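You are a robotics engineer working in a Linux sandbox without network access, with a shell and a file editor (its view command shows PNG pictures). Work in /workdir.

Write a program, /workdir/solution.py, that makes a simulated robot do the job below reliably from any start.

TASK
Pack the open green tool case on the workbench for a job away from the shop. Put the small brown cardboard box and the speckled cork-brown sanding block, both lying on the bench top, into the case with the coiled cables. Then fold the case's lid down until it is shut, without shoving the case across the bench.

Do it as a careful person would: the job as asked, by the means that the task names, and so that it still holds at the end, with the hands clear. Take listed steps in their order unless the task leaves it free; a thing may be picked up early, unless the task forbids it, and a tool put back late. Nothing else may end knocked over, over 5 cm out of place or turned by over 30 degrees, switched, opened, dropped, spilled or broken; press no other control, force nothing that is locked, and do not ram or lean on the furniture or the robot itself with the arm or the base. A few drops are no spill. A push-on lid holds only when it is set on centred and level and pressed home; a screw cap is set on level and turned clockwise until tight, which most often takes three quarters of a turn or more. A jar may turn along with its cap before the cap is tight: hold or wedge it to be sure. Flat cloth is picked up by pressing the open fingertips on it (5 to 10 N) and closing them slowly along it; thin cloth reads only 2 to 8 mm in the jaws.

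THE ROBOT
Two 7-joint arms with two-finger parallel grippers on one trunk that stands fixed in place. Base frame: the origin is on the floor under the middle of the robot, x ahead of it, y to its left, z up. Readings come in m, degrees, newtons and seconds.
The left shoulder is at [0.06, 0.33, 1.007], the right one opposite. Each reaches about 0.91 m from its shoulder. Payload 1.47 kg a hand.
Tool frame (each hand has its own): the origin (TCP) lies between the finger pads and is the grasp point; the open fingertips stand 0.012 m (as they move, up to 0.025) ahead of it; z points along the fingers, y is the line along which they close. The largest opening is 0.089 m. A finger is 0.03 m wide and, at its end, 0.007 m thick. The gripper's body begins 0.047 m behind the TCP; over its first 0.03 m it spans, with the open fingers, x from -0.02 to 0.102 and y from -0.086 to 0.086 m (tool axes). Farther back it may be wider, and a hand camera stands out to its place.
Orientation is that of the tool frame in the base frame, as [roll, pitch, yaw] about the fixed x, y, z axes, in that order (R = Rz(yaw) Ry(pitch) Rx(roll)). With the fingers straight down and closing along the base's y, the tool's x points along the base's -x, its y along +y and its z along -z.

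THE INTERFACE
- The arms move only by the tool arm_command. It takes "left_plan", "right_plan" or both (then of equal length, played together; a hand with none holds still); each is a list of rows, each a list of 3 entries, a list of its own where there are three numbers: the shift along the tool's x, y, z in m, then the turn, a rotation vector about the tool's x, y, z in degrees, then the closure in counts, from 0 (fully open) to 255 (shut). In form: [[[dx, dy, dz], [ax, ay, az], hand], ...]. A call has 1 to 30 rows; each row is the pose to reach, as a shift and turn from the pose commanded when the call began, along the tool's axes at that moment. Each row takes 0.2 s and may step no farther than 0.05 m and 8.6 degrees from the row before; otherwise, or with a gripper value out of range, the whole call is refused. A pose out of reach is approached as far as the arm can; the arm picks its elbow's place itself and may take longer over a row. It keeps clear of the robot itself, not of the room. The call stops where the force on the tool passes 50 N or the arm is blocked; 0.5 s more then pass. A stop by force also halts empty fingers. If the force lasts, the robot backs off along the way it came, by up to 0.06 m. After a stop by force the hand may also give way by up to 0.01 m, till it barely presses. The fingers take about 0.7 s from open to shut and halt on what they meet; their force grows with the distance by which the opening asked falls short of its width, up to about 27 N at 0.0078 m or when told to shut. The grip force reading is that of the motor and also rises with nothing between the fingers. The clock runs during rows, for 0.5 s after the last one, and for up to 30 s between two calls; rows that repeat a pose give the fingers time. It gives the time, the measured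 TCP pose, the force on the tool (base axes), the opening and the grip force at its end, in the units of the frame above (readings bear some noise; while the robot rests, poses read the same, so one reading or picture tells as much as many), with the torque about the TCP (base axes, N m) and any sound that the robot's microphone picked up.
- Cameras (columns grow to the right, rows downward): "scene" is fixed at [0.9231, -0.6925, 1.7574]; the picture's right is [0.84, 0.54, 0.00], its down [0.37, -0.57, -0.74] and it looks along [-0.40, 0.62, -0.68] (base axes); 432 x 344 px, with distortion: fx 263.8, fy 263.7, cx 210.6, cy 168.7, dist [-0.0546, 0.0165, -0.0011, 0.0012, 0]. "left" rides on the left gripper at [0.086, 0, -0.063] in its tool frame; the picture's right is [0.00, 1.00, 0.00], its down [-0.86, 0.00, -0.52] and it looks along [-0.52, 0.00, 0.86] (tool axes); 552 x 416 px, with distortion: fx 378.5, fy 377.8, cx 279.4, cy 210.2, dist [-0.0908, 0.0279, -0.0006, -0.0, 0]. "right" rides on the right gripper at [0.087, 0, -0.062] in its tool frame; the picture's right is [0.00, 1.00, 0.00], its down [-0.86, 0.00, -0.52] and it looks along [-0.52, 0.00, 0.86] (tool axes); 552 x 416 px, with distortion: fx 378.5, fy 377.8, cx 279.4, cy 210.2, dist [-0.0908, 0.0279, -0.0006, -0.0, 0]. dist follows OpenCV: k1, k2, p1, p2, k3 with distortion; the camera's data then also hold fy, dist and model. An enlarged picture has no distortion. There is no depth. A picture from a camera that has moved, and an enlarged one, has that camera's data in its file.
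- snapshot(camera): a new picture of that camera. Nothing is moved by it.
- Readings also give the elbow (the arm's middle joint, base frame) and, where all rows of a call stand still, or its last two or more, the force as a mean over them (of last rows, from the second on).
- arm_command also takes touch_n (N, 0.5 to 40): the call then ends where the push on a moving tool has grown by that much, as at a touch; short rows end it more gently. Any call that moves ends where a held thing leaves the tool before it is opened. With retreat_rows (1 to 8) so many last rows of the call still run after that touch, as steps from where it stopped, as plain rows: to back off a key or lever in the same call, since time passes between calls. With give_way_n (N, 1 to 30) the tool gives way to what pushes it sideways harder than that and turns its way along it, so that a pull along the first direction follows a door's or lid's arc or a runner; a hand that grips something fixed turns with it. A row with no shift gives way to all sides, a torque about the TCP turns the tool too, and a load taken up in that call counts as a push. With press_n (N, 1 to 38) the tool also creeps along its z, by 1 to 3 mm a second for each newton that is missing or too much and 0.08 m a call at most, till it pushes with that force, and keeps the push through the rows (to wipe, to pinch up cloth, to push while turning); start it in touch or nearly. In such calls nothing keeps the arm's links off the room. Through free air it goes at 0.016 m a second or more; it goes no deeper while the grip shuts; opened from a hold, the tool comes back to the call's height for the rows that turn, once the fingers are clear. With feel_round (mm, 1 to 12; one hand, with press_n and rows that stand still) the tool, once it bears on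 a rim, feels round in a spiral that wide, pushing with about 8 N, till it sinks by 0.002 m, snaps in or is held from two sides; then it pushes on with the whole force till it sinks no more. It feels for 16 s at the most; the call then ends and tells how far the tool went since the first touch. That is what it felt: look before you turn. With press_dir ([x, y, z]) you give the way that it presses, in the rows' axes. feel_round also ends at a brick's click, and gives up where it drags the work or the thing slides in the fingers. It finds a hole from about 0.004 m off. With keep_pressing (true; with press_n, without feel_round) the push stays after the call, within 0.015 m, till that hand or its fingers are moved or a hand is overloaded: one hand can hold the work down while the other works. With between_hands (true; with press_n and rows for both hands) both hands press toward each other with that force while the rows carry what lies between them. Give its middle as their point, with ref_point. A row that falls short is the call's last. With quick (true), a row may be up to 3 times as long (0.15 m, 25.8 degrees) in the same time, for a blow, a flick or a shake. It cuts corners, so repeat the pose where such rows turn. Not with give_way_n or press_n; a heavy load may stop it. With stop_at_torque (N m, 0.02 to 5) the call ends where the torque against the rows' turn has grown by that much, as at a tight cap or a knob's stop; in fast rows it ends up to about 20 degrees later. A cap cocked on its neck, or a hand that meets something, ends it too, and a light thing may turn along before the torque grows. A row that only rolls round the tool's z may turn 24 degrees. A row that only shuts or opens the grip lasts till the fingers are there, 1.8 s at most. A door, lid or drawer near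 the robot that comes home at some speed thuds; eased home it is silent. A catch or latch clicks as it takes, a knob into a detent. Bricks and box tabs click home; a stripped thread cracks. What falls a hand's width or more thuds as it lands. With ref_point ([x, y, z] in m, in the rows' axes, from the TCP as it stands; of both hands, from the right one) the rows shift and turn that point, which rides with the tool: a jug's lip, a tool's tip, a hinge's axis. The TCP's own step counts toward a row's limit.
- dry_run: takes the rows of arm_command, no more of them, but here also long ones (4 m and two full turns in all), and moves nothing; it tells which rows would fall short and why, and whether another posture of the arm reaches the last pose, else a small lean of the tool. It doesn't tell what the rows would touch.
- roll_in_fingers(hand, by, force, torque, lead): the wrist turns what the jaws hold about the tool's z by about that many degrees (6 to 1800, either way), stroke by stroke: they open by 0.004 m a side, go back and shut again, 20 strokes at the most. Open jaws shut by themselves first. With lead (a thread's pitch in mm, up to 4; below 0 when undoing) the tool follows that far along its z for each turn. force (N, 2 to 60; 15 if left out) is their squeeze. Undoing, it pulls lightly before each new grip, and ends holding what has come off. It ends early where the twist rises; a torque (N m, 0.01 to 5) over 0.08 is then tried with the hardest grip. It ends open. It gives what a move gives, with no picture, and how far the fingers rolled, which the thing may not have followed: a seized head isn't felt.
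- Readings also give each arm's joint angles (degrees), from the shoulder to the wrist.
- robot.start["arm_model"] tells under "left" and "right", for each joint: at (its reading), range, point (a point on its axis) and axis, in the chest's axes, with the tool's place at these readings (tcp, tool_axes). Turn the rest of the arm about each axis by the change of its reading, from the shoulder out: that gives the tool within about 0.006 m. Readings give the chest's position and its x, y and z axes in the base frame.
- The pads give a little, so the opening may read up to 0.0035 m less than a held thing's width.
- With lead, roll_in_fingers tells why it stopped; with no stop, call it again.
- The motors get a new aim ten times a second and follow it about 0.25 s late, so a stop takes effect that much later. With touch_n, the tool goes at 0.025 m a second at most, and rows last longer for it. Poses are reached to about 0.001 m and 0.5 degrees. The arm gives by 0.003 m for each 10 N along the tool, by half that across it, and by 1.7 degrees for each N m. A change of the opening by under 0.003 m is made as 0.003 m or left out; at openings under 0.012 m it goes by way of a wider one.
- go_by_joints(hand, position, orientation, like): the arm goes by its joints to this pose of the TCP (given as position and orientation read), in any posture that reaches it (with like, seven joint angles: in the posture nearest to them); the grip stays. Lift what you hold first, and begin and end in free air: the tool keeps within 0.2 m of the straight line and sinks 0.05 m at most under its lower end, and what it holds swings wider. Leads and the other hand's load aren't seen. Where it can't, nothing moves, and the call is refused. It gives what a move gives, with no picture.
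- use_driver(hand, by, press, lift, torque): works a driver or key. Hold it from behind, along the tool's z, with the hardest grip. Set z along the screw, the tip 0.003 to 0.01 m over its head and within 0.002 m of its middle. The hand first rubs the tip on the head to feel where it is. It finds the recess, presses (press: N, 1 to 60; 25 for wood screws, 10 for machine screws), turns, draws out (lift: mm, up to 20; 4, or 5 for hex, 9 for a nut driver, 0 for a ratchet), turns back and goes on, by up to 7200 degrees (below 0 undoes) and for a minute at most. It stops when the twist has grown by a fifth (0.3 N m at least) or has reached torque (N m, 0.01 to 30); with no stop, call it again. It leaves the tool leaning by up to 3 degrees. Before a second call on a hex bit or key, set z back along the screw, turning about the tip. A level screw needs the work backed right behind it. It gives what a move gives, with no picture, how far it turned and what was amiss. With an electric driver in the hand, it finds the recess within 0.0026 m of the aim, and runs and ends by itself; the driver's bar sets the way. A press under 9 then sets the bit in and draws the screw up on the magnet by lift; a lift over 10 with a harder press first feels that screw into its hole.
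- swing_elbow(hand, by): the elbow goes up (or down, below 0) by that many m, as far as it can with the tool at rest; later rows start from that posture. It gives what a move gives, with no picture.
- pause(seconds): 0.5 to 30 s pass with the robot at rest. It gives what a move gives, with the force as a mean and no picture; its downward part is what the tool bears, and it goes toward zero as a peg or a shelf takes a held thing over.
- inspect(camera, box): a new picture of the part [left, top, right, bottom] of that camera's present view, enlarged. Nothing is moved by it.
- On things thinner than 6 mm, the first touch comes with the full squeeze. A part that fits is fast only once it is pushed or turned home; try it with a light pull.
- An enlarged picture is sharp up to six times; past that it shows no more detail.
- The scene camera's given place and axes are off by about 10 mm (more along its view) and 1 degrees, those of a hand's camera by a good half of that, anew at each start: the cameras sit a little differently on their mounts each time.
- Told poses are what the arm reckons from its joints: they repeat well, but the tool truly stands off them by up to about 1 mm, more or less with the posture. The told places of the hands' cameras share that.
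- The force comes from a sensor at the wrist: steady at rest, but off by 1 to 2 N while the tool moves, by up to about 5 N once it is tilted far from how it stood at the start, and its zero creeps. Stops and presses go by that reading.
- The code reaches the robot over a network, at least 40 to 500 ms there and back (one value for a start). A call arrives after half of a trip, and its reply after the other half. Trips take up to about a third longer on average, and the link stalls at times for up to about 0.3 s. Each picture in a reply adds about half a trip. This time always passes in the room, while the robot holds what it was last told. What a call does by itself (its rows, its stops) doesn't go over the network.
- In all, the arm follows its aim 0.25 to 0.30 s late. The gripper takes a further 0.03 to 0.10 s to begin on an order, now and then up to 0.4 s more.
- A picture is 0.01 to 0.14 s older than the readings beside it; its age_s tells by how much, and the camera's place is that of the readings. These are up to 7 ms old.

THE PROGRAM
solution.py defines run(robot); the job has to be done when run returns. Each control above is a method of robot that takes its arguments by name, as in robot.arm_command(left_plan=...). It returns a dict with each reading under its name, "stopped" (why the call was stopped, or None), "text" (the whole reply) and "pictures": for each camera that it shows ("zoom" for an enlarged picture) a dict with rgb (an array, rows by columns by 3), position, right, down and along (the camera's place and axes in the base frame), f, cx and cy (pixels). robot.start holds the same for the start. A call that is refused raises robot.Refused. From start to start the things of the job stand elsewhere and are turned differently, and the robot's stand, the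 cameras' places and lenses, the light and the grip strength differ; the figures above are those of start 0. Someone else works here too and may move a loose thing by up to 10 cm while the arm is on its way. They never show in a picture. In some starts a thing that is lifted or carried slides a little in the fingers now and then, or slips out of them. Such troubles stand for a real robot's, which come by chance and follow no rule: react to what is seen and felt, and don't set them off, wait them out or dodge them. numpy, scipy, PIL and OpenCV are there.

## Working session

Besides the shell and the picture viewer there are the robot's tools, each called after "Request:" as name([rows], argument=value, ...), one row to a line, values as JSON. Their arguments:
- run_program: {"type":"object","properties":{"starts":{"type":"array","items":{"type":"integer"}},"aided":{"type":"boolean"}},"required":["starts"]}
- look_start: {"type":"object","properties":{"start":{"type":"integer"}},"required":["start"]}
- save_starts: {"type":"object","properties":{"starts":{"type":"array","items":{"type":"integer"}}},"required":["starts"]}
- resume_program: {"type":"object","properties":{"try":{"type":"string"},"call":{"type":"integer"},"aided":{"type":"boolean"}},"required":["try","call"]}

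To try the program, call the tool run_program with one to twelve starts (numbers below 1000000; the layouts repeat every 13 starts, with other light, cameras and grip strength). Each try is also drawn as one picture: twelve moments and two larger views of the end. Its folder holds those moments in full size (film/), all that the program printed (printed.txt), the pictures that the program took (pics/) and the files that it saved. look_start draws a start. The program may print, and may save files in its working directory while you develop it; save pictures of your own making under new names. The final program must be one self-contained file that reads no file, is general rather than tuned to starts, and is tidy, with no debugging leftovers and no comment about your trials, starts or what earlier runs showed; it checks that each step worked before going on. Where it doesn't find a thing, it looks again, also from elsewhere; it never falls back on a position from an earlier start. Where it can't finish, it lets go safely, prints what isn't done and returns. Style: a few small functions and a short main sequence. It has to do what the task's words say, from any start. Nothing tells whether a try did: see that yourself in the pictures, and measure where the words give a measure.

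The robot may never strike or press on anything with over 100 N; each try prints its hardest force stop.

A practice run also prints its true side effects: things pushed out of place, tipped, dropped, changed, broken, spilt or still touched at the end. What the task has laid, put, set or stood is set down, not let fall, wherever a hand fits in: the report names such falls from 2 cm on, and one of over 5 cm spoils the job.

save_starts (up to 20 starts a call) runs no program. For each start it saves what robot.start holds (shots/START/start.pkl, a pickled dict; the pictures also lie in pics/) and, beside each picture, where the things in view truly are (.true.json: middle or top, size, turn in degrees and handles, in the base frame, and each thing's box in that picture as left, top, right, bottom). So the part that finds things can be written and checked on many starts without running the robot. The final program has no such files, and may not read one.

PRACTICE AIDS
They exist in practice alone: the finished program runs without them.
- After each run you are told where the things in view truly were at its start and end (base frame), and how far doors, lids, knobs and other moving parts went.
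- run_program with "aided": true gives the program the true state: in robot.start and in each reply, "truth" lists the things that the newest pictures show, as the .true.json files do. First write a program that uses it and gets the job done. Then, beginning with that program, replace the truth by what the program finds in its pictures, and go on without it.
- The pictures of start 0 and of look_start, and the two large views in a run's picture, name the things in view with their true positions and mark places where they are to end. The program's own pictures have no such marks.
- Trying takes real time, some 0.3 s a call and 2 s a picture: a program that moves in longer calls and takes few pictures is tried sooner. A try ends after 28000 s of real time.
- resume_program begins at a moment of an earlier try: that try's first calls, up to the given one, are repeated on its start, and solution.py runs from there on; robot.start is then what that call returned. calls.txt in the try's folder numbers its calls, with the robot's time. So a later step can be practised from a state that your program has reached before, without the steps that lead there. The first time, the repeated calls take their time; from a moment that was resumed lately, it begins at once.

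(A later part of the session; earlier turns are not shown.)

View /workdir/pics/m_scene.png

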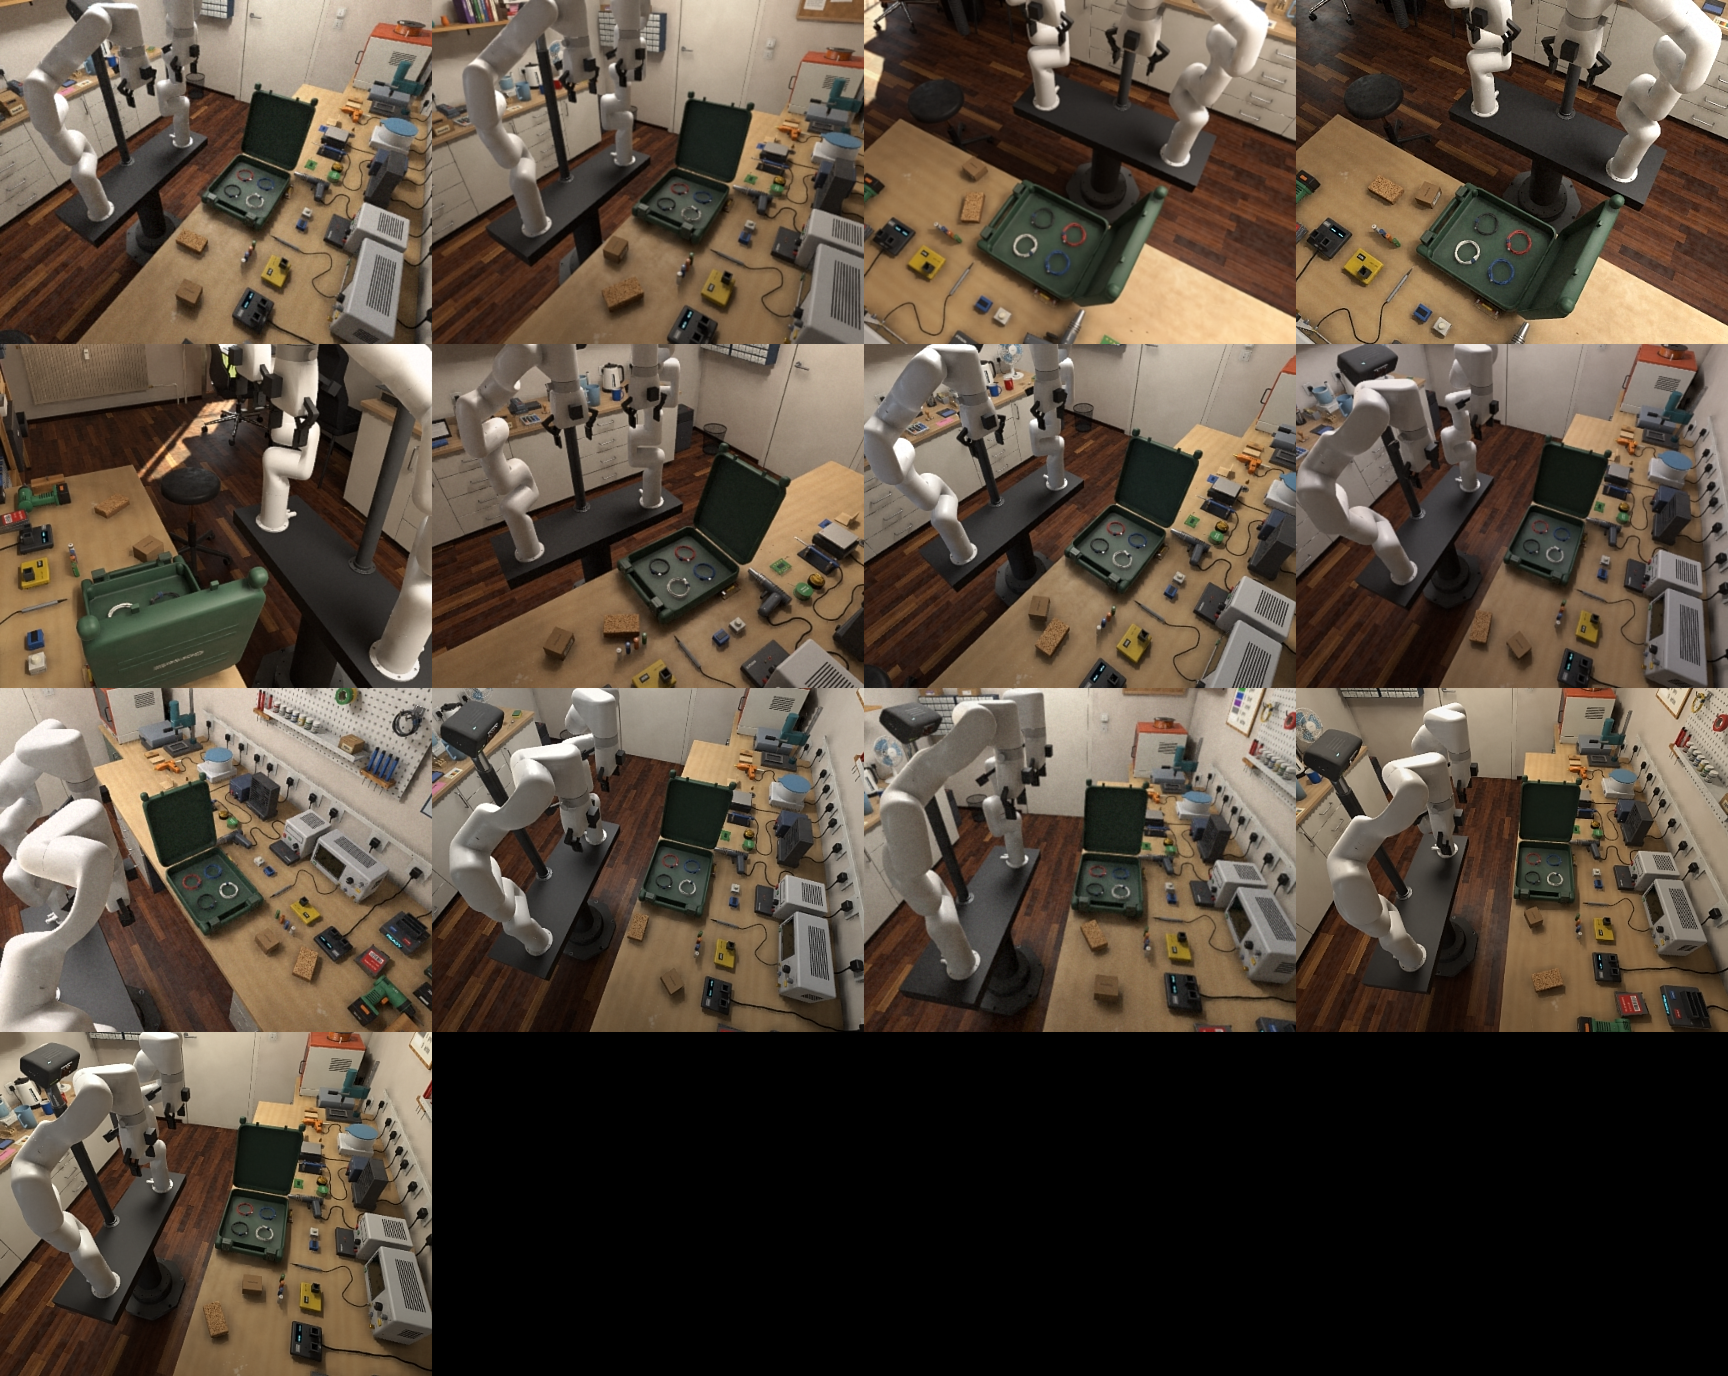

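View /workdir/pics/m_right.png

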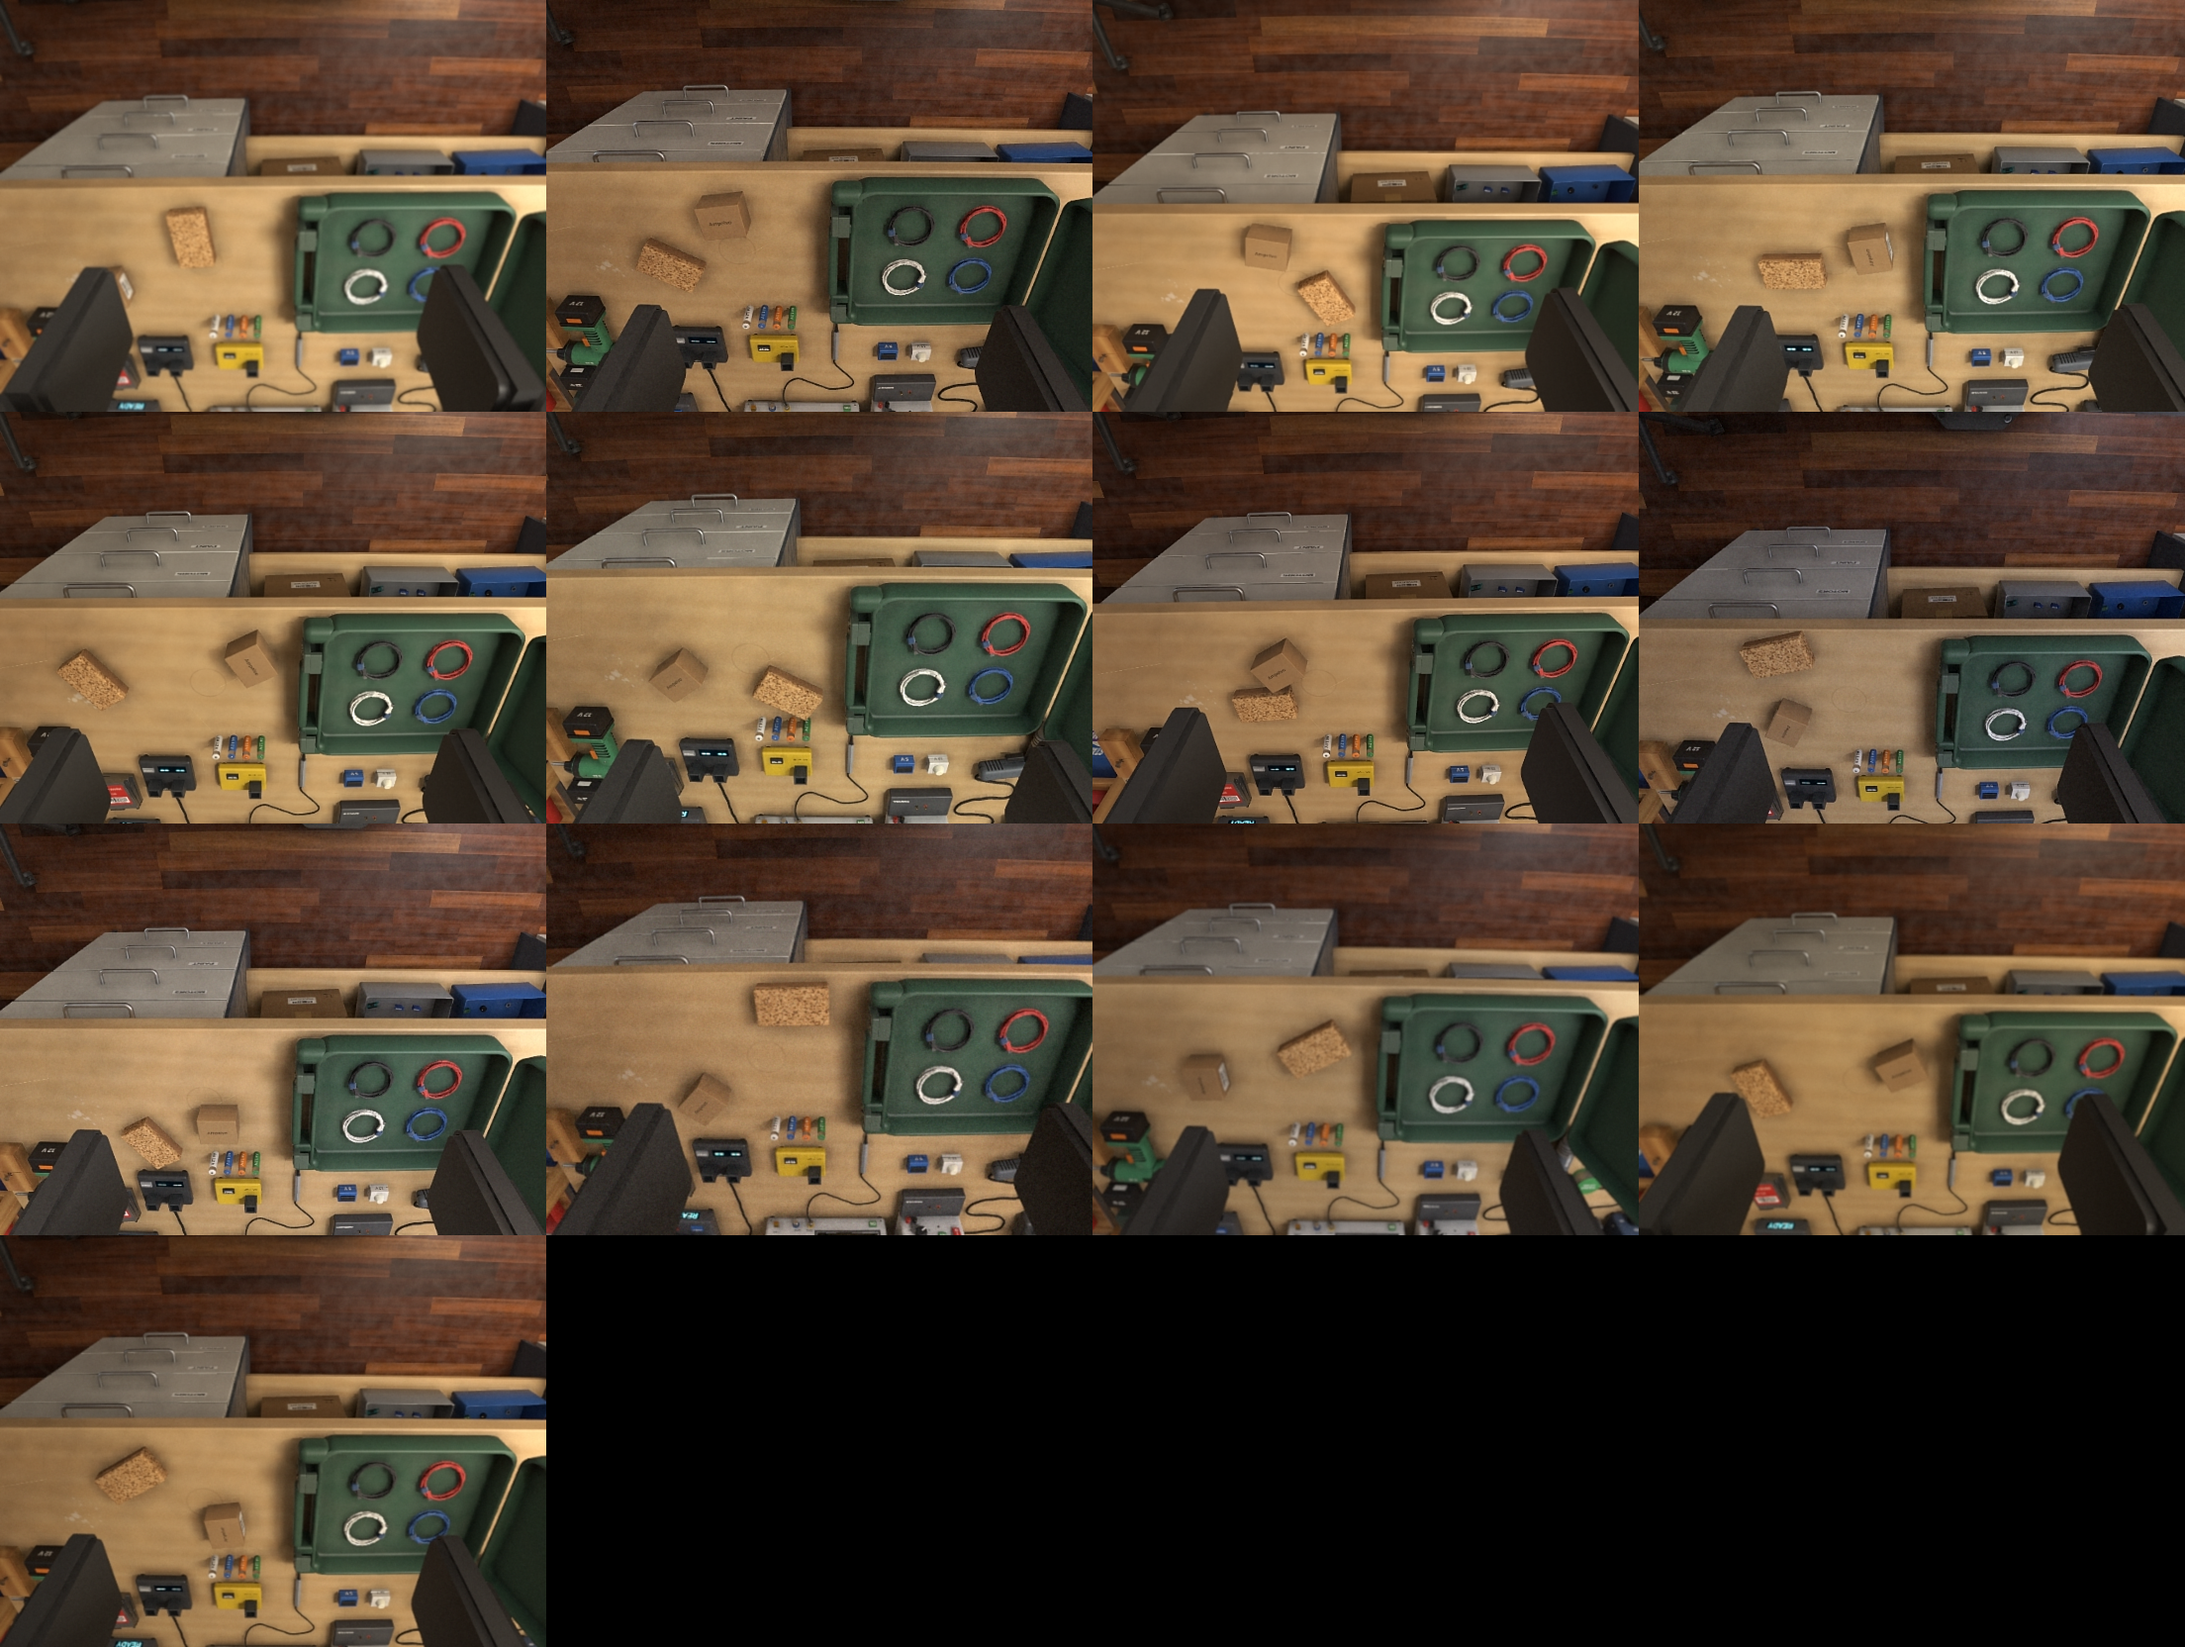

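View /workdir/pics/m_left.png

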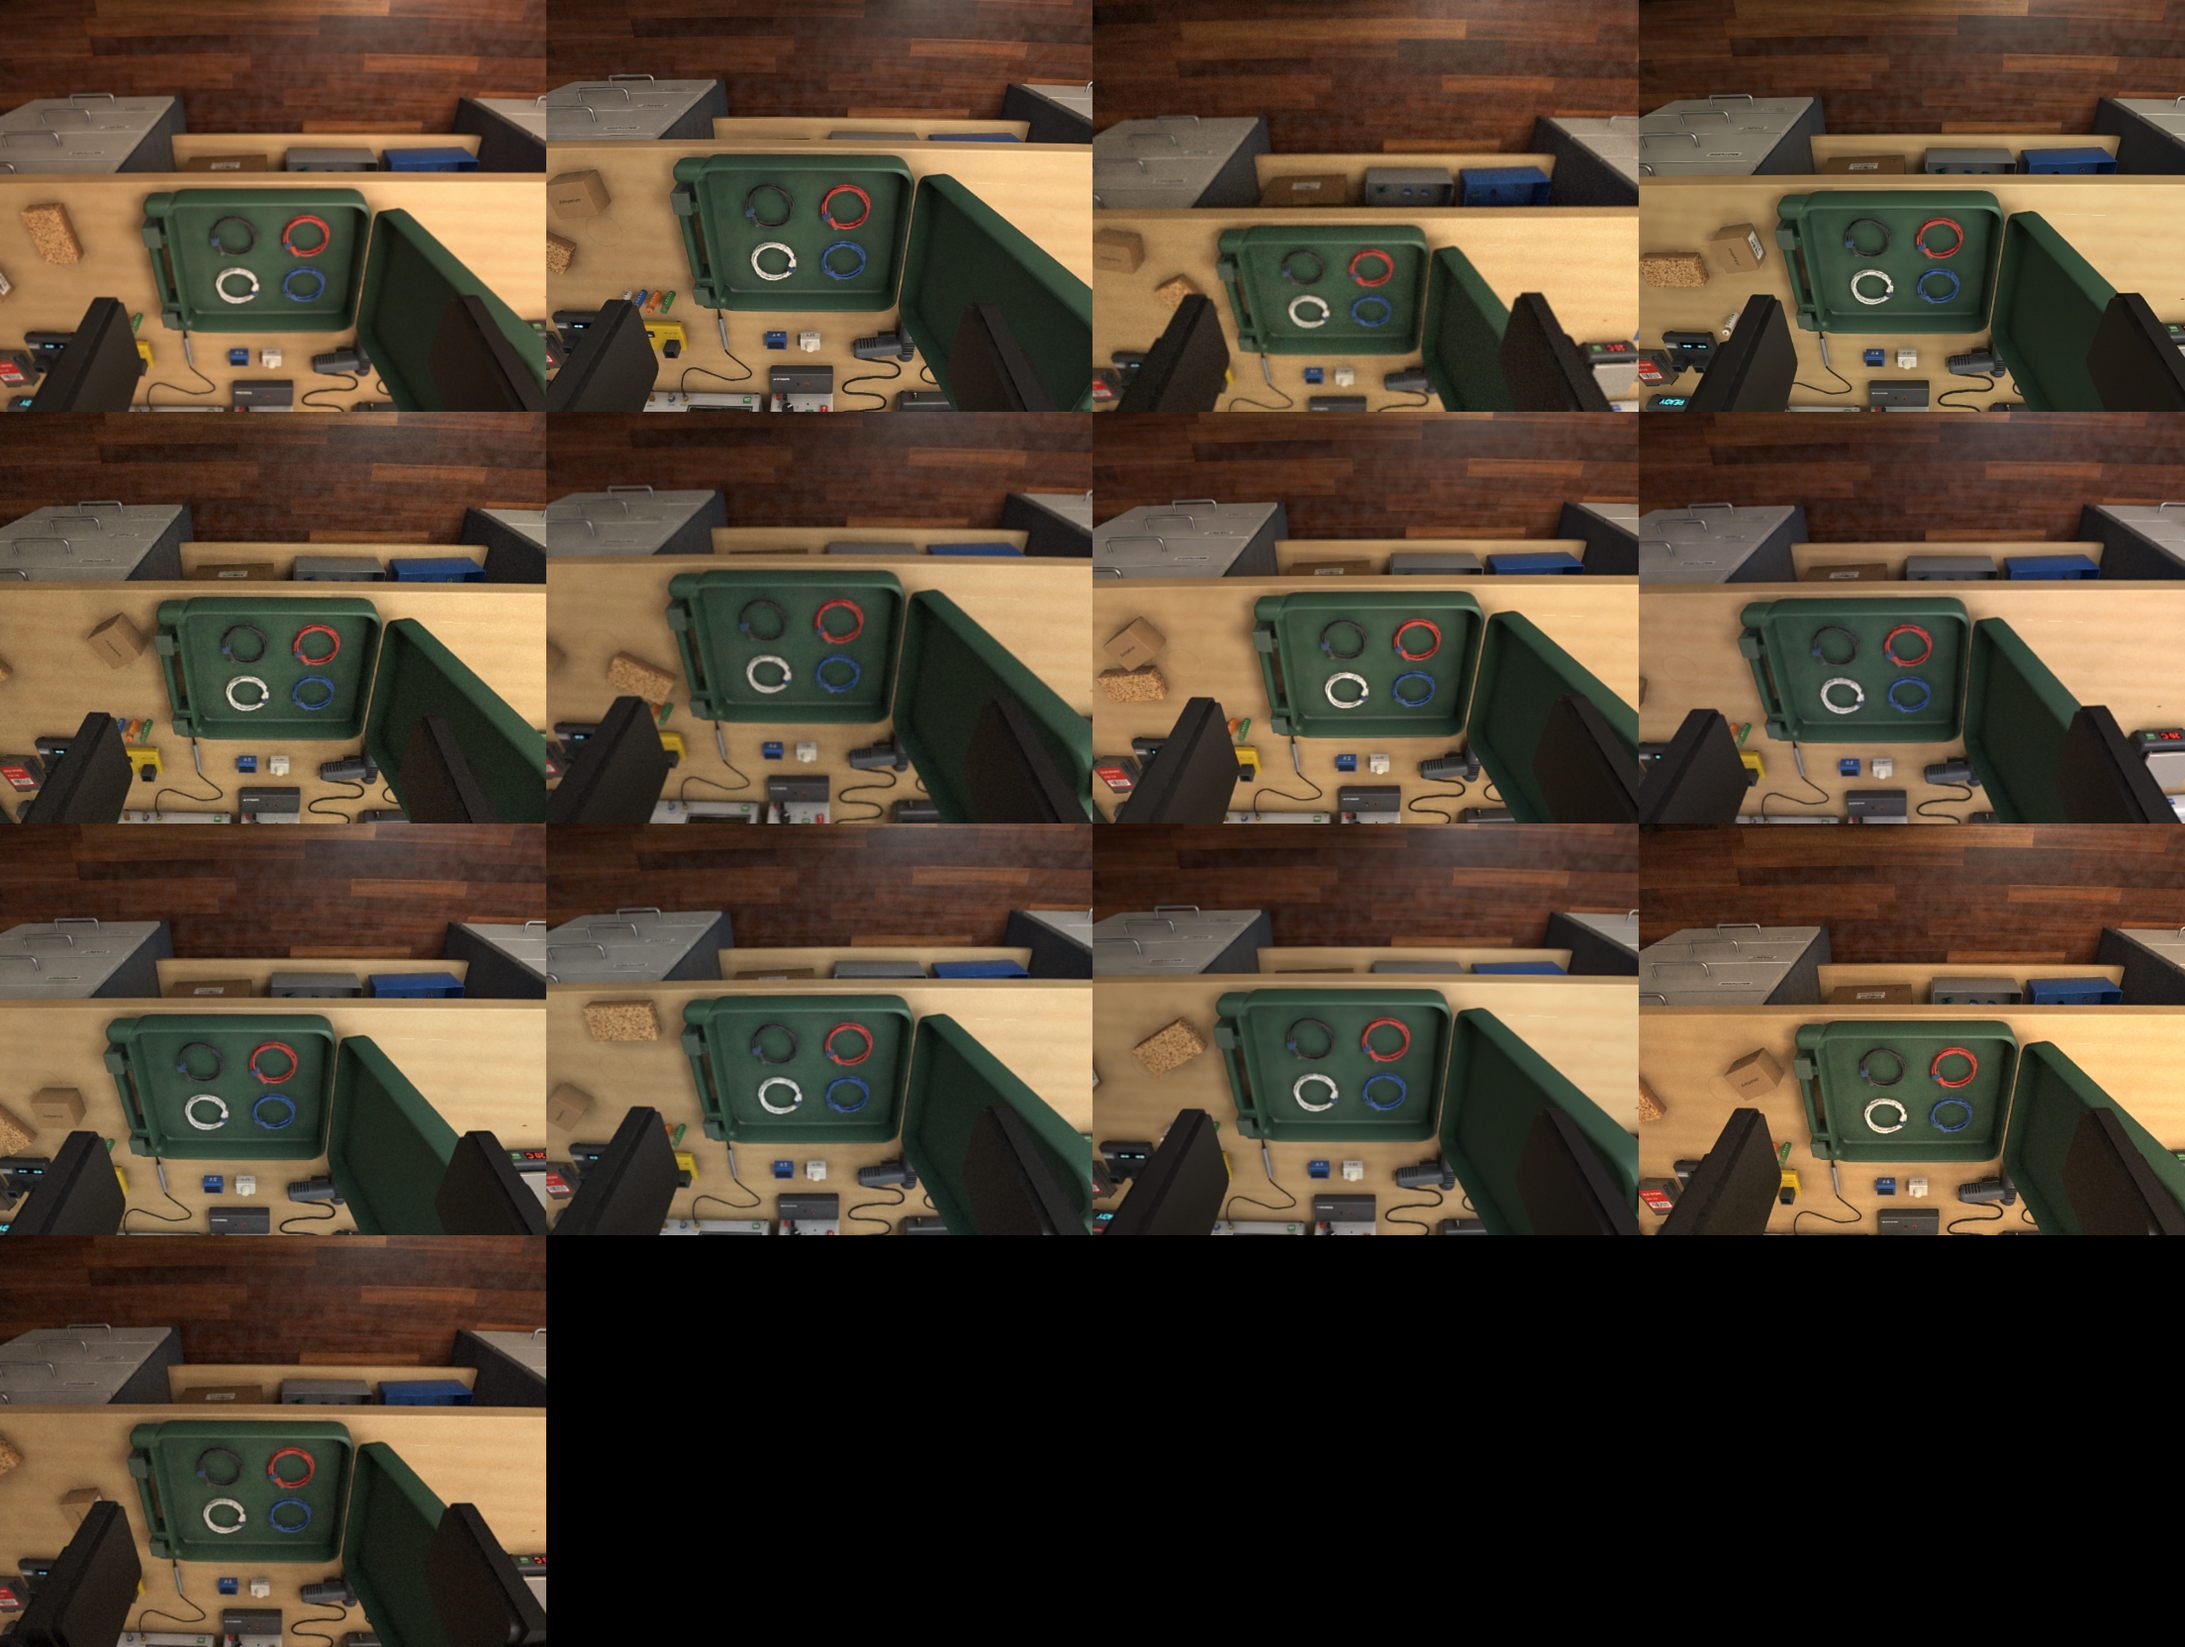

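```bash
cd /workdir; cat > solution.py <<'EOF'
import numpy as np, pickle
from scipy.spatial.transform import Rotation as Rot
DOWN = np.diag([-1.,1,-1])
def rz(a): return Rot.from_euler('z',a,degrees=True).as_matrix()
def rx(a): return Rot.from_euler('x',a,degrees=True).as_matrix()
def ry(a): return Rot.from_euler('y',a,degrees=True).as_matrix()
class Arm:
    def __init__(s, robot, hand):
        s.robot=robot; s.hand=hand; s.r=robot.start; s.grip=0
    @property
    def p(s): return np.array(s.r[s.hand+'_position'])
    @property
    def R(s): return Rot.from_euler('xyz',s.r[s.hand+'_orientation'],degrees=True).as_matrix()
    def go(s,p,R,**kw):
        p0,R0=s.p,s.R
        d=R0.T@(np.array(p)-p0); w=Rot.from_matrix(R0.T@R).as_rotvec(degrees=True)
        n=int(max(1,np.ceil(np.linalg.norm(d)/0.04),np.ceil(np.linalg.norm(w)/7.5)))
        rows=[[list(d*(i+1)/n),list(w*(i+1)/n),s.grip] for i in range(n)]
        rows.append(rows[-1])
        s.r=s.robot.arm_command(**{s.hand+'_plan':rows},**kw)
        print(s.hand,'->',np.round(p,3),'got',s.p,s.r[s.hand+'_orientation'],s.r['stopped'],list(s.r.get('pictures',{})), s.r[s.hand+'_joint angles'])
        return s.r
def run(robot):
    L=Arm(robot,'left'); Rr=Arm(robot,'right')
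    r=Rr.go([0.5,-0.35,1.25],DOWN); print(r['text']); print(r.keys())
    r=robot.snapshot(camera='right'); print(r['text']); print(r.keys())
    r=robot.inspect(camera='scene',box=[190,70,340,230]); print(r['text'])
    print({k:v for k,v in r['pictures']['zoom'].items() if k!='rgb'}, r['pictures']['zoom']['rgb'].shape)
    L.go([0.45,0.05,1.3],DOWN@ry(20))
    robot.snapshot(camera='left')
    L.go([0.60,0.05,1.15],DOWN@ry(30))
    robot.snapshot(camera='left')
    L.go([0.35,0.25,1.2],DOWN@ry(-30))
    robot.snapshot(camera='left')
    Rr.go([0.6,-0.25,1.2],rz(90)@DOWN@ry(-35))
    robot.snapshot(camera='right')
EOF
```

```text
(no output)
```

Request:
run_program(starts=[0], aided=true)

```text
start 0: the program ran to its end; ended at 12 s after 11 calls; force stops 0; side effects: none; picture: runs/002_start0/film.png
truly, at the start (base frame, m): cardboard box middle [0.691, -0.45, 0.882], turned -171.0 degrees; small tool case top [0.64, 0.085, 0.868], turned 0.0 degrees; sanding block middle [0.581, -0.283, 0.875], turned -175.0 degrees; small tool case lid middle [0.64, 0.316, 1.071], turned to 105.0 degrees (shut 0.0, open 105.0)
truly, at the end (base frame, m): cardboard box middle [0.691, -0.45, 0.882], turned -171.0 degrees; small tool case top [0.64, 0.085, 0.868], turned 0.0 degrees; sanding block middle [0.581, -0.283, 0.875], turned -175.0 degrees; small tool case lid middle [0.64, 0.316, 1.071], turned to 105.0 degrees (shut 0.0, open 105.0); small tool case left latch middle [0.548, -0.095, 0.905], slid to 0.023 (shut 0.0, open 0.023); tied cable middle [0.585, 0.149, 0.875], turned 25.0 degrees; rechargeable battery middle [0.789, -0.263, 0.884], turned -90.0 degrees; rechargeable battery middle [0.788, -0.233, 0.884], turned -90.0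 degrees; small tool case right latch middle [0.731, -0.095, 0.905], slid to 0.023 (shut 0.0, open 0.023); rechargeable battery middle [0.79, -0.205, 0.884], turned -90.0 degrees; rechargeable battery middle [0.789, -0.177, 0.884], turned -90.0 degrees
truly, parts that move: small tool case lid turns from 0 (shut) to 105 (open) degrees: 105 at the start, 105 to 105 on the way, 105 at the end; small tool case left latch slides from 0 (shut) to 23 (open) mm: 23 at the start, 23 to 23 on the way, 23 at the end; small tool case right latch slides from 0 (shut) to 23 (open) mm: 23 at the start, 23 to 23 on the way, 23 at the end
right -> [ 0.5  -0.35  1.25] got [ 0.5002 -0.3497  1.2499] [180.0, -0.1, 180.0] None [] [116.2, -15.0, -100.1, 62.1, -16.2, 114.4, -171.1]
t: 3.1
left_position: [0.3053, 0.0975, 1.3279]
left_orientation: [-180.0, 0.0, 180.0]
left_contact_force: [-0.1, 0.0, 0.0]
left_moment: [-0.01, -0.01, 0.01]
left_width: 0.0889
left_grip_force: 0.1
left_joint angles: [34.9, -2.3, 8.0, 54.0, 0.4, 128.2, -136.9]
left_elbow: [0.0891, 0.3011, 1.302]
right_position: [0.5002, -0.3497, 1.2499]
right_orientation: [180.0, -0.1, 180.0]
right_contact_force: [-0.2, 0.1, 0.5]
right_moment: [-0.02, -0.02, -0.01]
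right_width: 0.0889
right_grip_force: 0.0
right_joint angles: [116.2, -15.0, -100.1, 62.1, -16.2, 114.4, -171.1]
right_elbow: [0.1439, -0.383, 1.2881]
right joints allow a turn about the tool's z of: [350.0, -20.0]
chest position: [-0.0001, -0.0, 1.0068]
chest axes: [[1.0, 0.0001, 0.0001], [-0.0001, 1.0, 0.0], [-0.0001, 0.0, 1.0]]
dict_keys(['stopped', 'text', 't', 'left_position', 'left_orientation', 'left_contact_force', 'left_moment', 'left_width', 'left_grip_force', 'left_joint angles', 'left_elbow', 'right_position', 'right_orientation', 'right_contact_force', 'right_moment', 'right_width', 'right_grip_force', 'right_joint angles', 'right_elbow', "right joints allow a turn about the tool's z of", 'chest position', 'chest axes', 'truth', 'pictures'])
taken
dict_keys(['stopped', 'text', 'taken', 'truth', 'pictures'])
2.11 times; it has an f, cx and cy of its own
{'position': array([ 0.9231, -0.6925,  1.7574]), 'right': array([0.8409, 0.5412, 0.    ]), 'down': array([ 0.3661, -0.5688, -0.7365]), 'along': array([-0.3986,  0.6193, -0.6765]), 'f': 556.5, 'cx': 99.1, 'cy': 211.6, 'age_s': 0.026} (343, 432, 3)
left -> [0.45 0.05 1.3 ] got [0.348  0.0837 1.319 ] [-179.8, -5.9, 179.8] None [] [34.3, 20.0, 7.4, 22.4, 2.5, 142.0, -136.9]
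left -> [0.6  0.05 1.15] got [0.3696 0.0815 1.3011] [-179.9, -8.3, -179.7] None [] [31.5, 22.6, 8.5, 22.9, 3.3, 141.0, -137.7]
left -> [0.35 0.25 1.2 ] got [0.3519 0.2496 1.1995] [179.9, 29.9, 180.0] None [] [14.5, -52.2, 4.5, 129.6, -5.7, 74.0, -161.7]
right -> [ 0.6  -0.25  1.2 ] got [ 0.55   -0.2996  1.2244] [172.3, 17.6, -137.4] None [] [146.6, -75.0, -24.9, 68.2, -87.7, 137.8, -175.1]
```

```bash
cd /workdir; ls -R runs/002_start0; cat runs/002_start0/calls.txt
```

```text
runs/002_start0:
calls.txt
film
film.png
pics
printed.txt
solution.py

runs/002_start0/film:
00_0s.png
01_0s.png
02_6s.png
03_6s.png
04_6s.png
05_6s.png
06_12s.png
07_12s.png
08_12s.png
09_12s.png
10_12s.png
11_12s.png

runs/002_start0/pics:
000_left.json
000_left.png
000_right.json
000_right.png
000_scene.json
000_scene.png
002_right.json
002_right.png
003_zoom.json
003_zoom.png
005_left.json
005_left.png
008_left.json
008_left.png
010_left.json
010_left.png
013_right.json
013_right.png
1 3.1 s arm_command
2 3.2 s snapshot
3 3.3 s inspect
4 4.5 s arm_command
5 4.6 s snapshot
6 6.3 s arm_command
7 6.4 s snapshot
8 9.6 s arm_command
9 9.7 s snapshot
10 11.8 s arm_command
11 11.9 s snapshot
```

View /workdir/runs/002_start0/film.png

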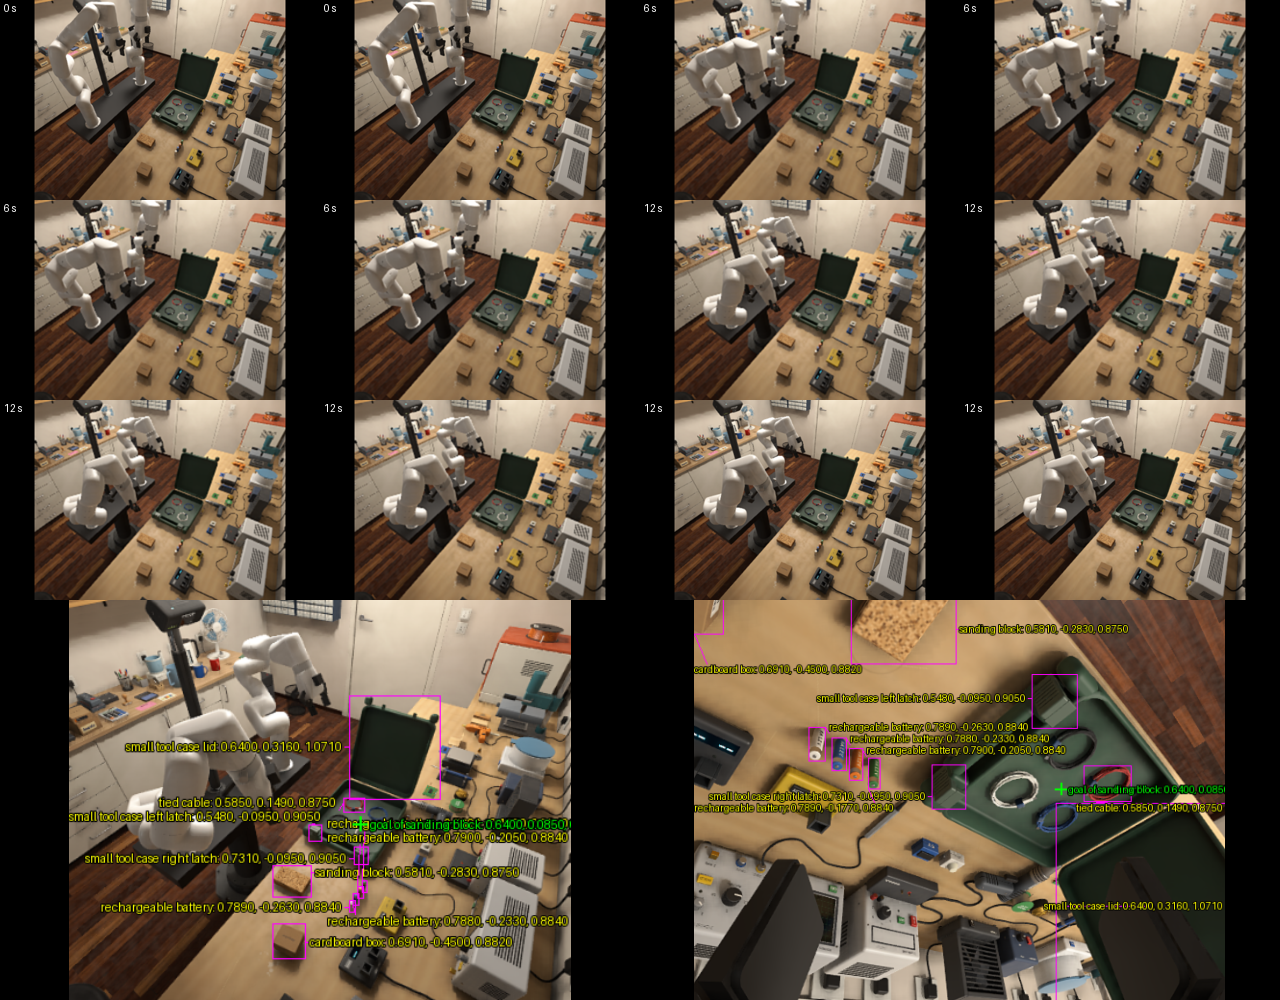

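```bash
cd /workdir; python3 -c "
from PIL import Image
fs=['002_right','003_zoom','010_left','013_right']
M=Image.new('RGB',(552*2,416*2))
for i,f in enumerate(fs): M.paste(Image.open(f'runs/002_start0/pics/{f}.png'),((i%2)*552,(i//2)*416))
M.resize((1656,1248),Image.LANCZOS).save('pics/a.png')
"
```

```text
(no output)
```

View /workdir/pics/a.png

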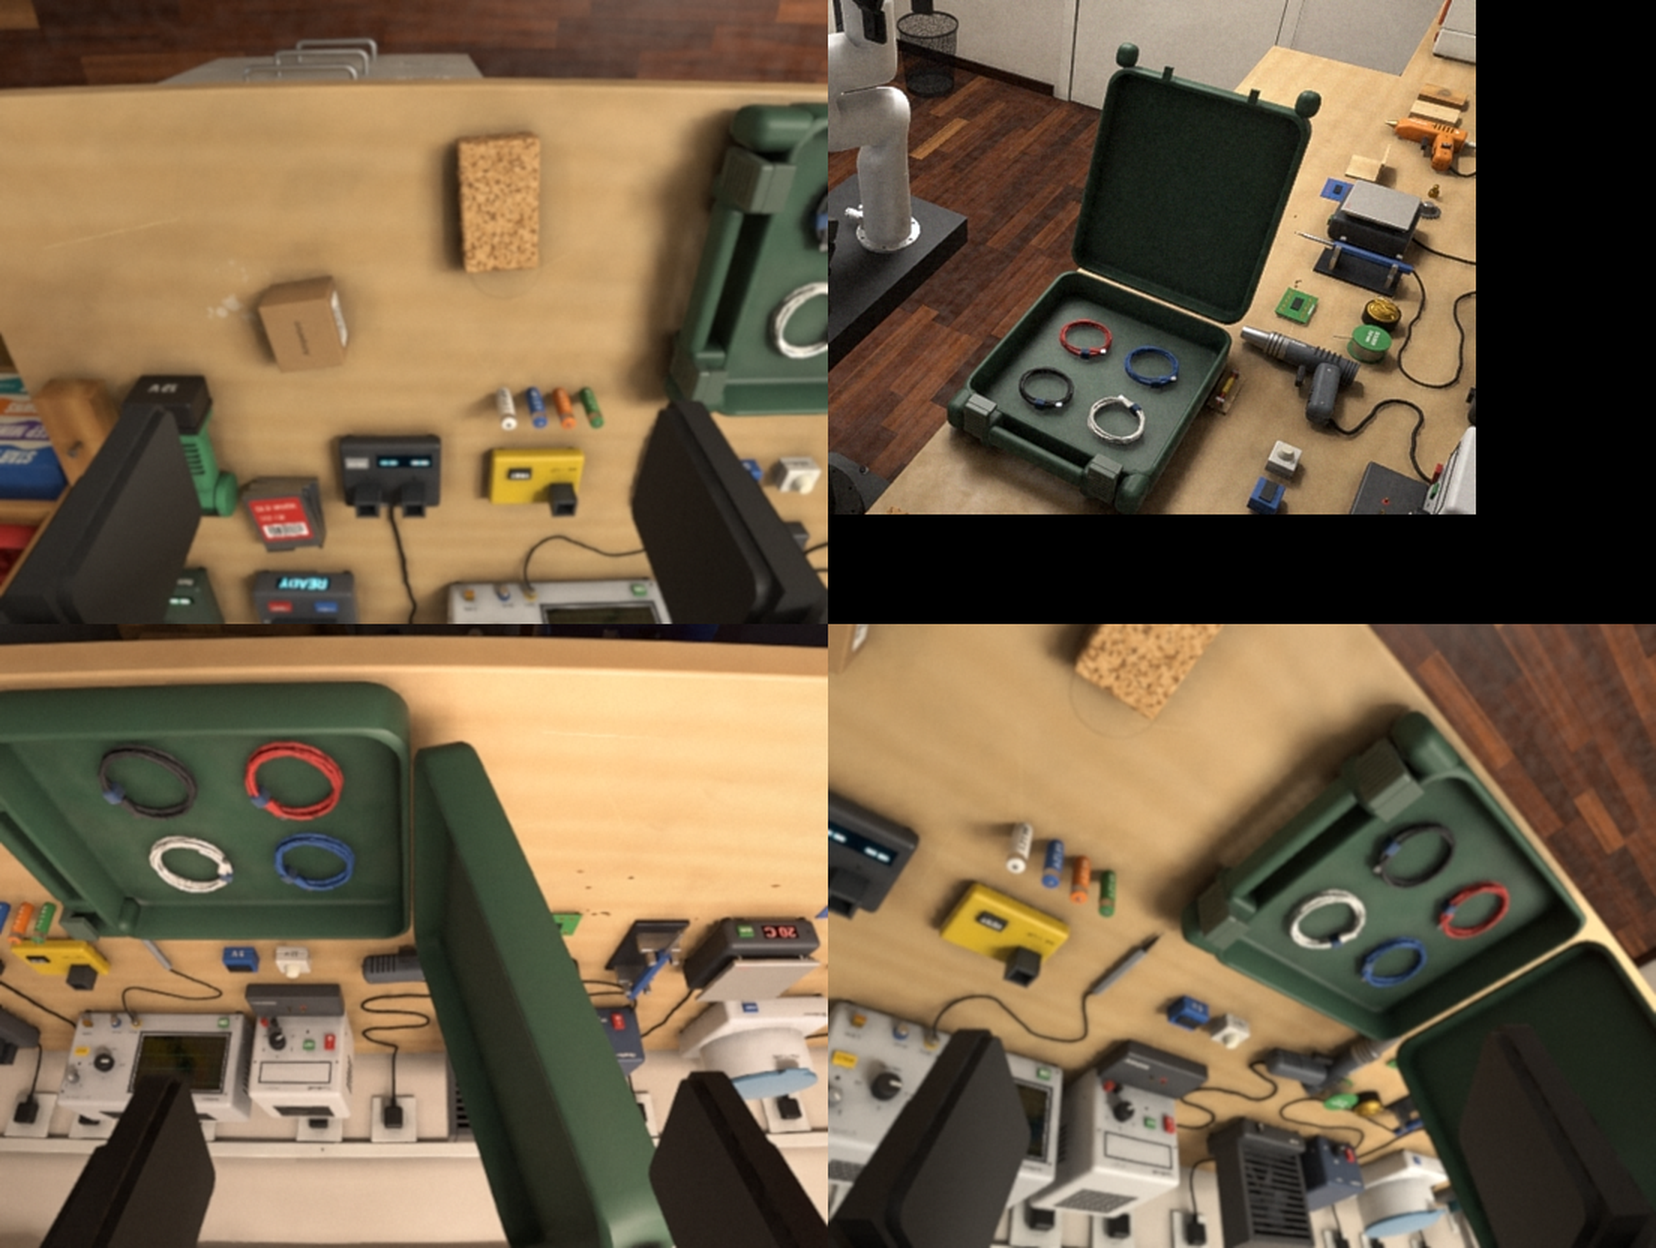

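```bash
cd /workdir; mkdir -p dev; cat > dev/kin.py <<'EOF'
import numpy as np, pickle
from scipy.spatial.transform import Rotation as Rot
from scipy.optimize import least_squares
S=pickle.load(open('/workdir/shots/0/start.pkl','rb'))
DOWN = np.diag([-1.,1,-1])
def rz(a): return Rot.from_euler('z',a,degrees=True).as_matrix()
def rx(a): return Rot.from_euler('x',a,degrees=True).as_matrix()
def ry(a): return Rot.from_euler('y',a,degrees=True).as_matrix()
def fk(hand,q,pts=False):
    m=S['arm_model'][hand]
    R=np.eye(3); t=np.zeros(3); P=[]
    for i in range(7):
        a=np.array(m['axis'][i]); a/=np.linalg.norm(a); p=np.array(m['point'][i])
        P.append(R@p+t+[0,0,1.007])
        Ri=Rot.from_rotvec(a*np.radians(q[i]-m['at'][i])).as_matrix()
        t=t+R@(p-Ri@p); R=R@Ri
    pos=R@np.array(m['tcp'])+t+[0,0,1.007]; Rt=R@np.array(m['tool_axes']).T
    return (pos,Rt,P) if pts else (pos,Rt)
def ik(hand,p,R,q0,w=1e-4):
    m=S['arm_model'][hand]; lo,hi=np.array(m['range']).T
    q0=np.clip(q0,lo+1,hi-1)
    def f(q):
        a,b=fk(hand,q)
        return np.r_[a-p,0.2*Rot.from_matrix(b.T@R).as_rotvec(),w*np.radians(q-q0)]
    r=least_squares(f,q0,bounds=(lo,hi),x_scale=50)
    return r.x,np.linalg.norm(r.fun[:6])
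if __name__=='__main__':
    np.set_printoptions(precision=3,suppress=True)
    print(fk('right',[116.2, -15.0, -100.1, 62.1, -16.2, 114.4, -171.1]))
    for h in ('left','right'):
        p,R,P=fk(h,np.zeros(7),True); print(p,R,np.array(P))
    for q4 in range(120,182,6):
        p,R,P=fk('right',[0,0,0,q4,0,0,0],True); print(q4,np.linalg.norm(P[4]-P[0]))
    for q4 in range(-3,60,6):
        p,R,P=fk('right',[0,0,0,q4,0,0,0],True); print(q4,np.linalg.norm(P[4]-P[0]))
EOF
python3 dev/kin.py
```

```text
(array([ 0.5  , -0.349,  1.25 ]), array([[-1.   , -0.   , -0.001],
       [-0.   ,  1.   ,  0.   ],
       [ 0.001,  0.   , -1.   ]]))
[-0.041  0.33   1.889] [[-1.  0.  0.]
 [-0. -1. -0.]
 [ 0. -0.  1.]] [[ 0.06   0.33   1.007]
 [ 0.06   0.33   1.007]
 [ 0.06   0.33   1.3  ]
 [ 0.112  0.33   1.3  ]
 [ 0.035  0.33   1.643]
 [ 0.035  0.33   1.643]
 [-0.041  0.33   1.74 ]]
[-0.041 -0.33   1.889] [[-1.  0.  0.]
 [-0. -1.  0.]
 [ 0.  0.  1.]] [[ 0.06  -0.33   1.007]
 [ 0.06  -0.33   1.007]
 [ 0.06  -0.33   1.3  ]
 [ 0.112 -0.33   1.3  ]
 [ 0.035 -0.33   1.642]
 [ 0.035 -0.33   1.642]
 [-0.041 -0.33   1.739]]
120 0.4314116405985296
126 0.4056756873338551
132 0.378877623405272
138 0.35110229740487636
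144 0.322441644841439
150 0.2929968049740057
156 0.26288192450820796
162 0.23223126237077676
168 0.20121320324787256
174 0.17005995991838907
180 0.13913659883875468
-3 0.6324200719584562
3 0.6391192037820492
9 0.6440792424099681
15 0.6472863013073704
21 0.6487314064642642
27 0.6484105153654222
33 0.6463245256037994
39 0.6424792729644359
45 0.6368855190169204
51 0.6295589284687453
57 0.6205200367674073
```

```bash
cd /workdir; cat > dev/base.py <<'EOF'
import numpy as np, pickle
from scipy.spatial.transform import Rotation as Rot
DOWN = np.diag([-1.,1,-1])
def rz(a): return Rot.from_euler('z',a,degrees=True).as_matrix()
def rx(a): return Rot.from_euler('x',a,degrees=True).as_matrix()
def ry(a): return Rot.from_euler('y',a,degrees=True).as_matrix()
def tool(head,lean=0): return rz(head)@np.diag([1.,-1,-1])@ry(lean)
def truth(r): return {t['name']:t for t in r.get('truth',[])}
class Arm:
    def __init__(s, robot, hand):
        s.robot=robot; s.hand=hand; s.r=robot.start; s.grip=0
    @property
    def p(s): return np.array(s.r[s.hand+'_position'])
    @property
    def R(s): return Rot.from_euler('xyz',s.r[s.hand+'_orientation'],degrees=True).as_matrix()
    def go(s,p,R,**kw): return s.path([(p,R)],**kw)
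    def path(s,poses,step=0.04,hold=1,**kw):
        pts=[]; a,A=s.p,s.R
        for b,B in poses:
            b=np.array(b,float); w=Rot.from_matrix(A.T@B).as_rotvec()
            n=int(max(1,np.ceil(np.linalg.norm(b-a)/step),np.ceil(np.degrees(np.linalg.norm(w))/7.5)))
            pts+=[(a+(b-a)*(i+1)/n,A@Rot.from_rotvec(w*(i+1)/n).as_matrix()) for i in range(n)]
            a,A=b,B
        pts+=[pts[-1]]*hold
        for k in range(0,len(pts),20):
            p0,R0=s.p,s.R
            rows=[[list(R0.T@(b-p0)),list(Rot.from_matrix(R0.T@B).as_rotvec(degrees=True)),s.grip] for b,B in pts[k:k+20]]
            s.r=s.robot.arm_command(**{s.hand+'_plan':rows},**kw)
            b,B=pts[k:k+20][-1]
            print(s.r['t'],s.hand,'->',np.round(b,3),'got',s.p,'ang %.1f'%np.degrees(Rot.from_matrix(B.T@s.R).magnitude()),s.r['stopped'],s.r[s.hand+'_joint angles'],'F',s.r[s.hand+'_contact_force'],'w',s.r[s.hand+'_width'],s.r[s.hand+'_grip_force'],{k:v for k,v in s.r.items() if 'sound' in k or 'heard' in k})
            if s.r['stopped'] or np.linalg.norm(b-s.p)>0.02: print(s.r['text']); break
        return s.r
EOF
cat dev/base.py > solution.py; cat >> solution.py <<'EOF'
def run(robot):
    L=Arm(robot,'left')
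    T=truth(robot.start); piv=np.array(T['small tool case lid']['pivot'])
    def pose(th,x,u,n):
        t=np.radians(th); U=np.array([0,-np.cos(t),np.sin(t)]); N=np.array([0,np.sin(t),np.cos(t)])
        return piv+[x,0,0]+u*U+n*N, np.c_[U,-N,[1,0,0]]
    L.path([([0.33,0.25,1.28],tool(180)),([0.33,0.25,1.28],tool(270)),([0.33,0.25,1.28],tool(0))])
    L.go([0.40,0.3,1.2],tool(0,45))
    robot.snapshot(camera='left')
    L.go(*pose(105,-0.22,0.26,0.025))
    robot.snapshot(camera='left')
    L.go(*pose(105,-0.115,0.26,0.025),touch_n=5)
    robot.snapshot(camera='left')
    for th in range(100,14,-5):
        r=L.go(*pose(th,-0.115,0.26,0.025),hold=3)
        if th%10==0:
            r=robot.inspect(camera='scene',box=[190,70,340,230])
            T=truth(r); print(th,T['small tool case lid']['now'],T['small tool case']['top'])
    robot.snapshot(camera='left')
    L.go(*pose(15,-0.22,0.26,0.025),step=0.01)
    print(L.r['text'])
    r=robot.inspect(camera='scene',box=[190,70,340,230])
    T=truth(r); print(th,T['small tool case lid']['now'],T['small tool case']['top'])
EOF
```

```text
(no output)
```

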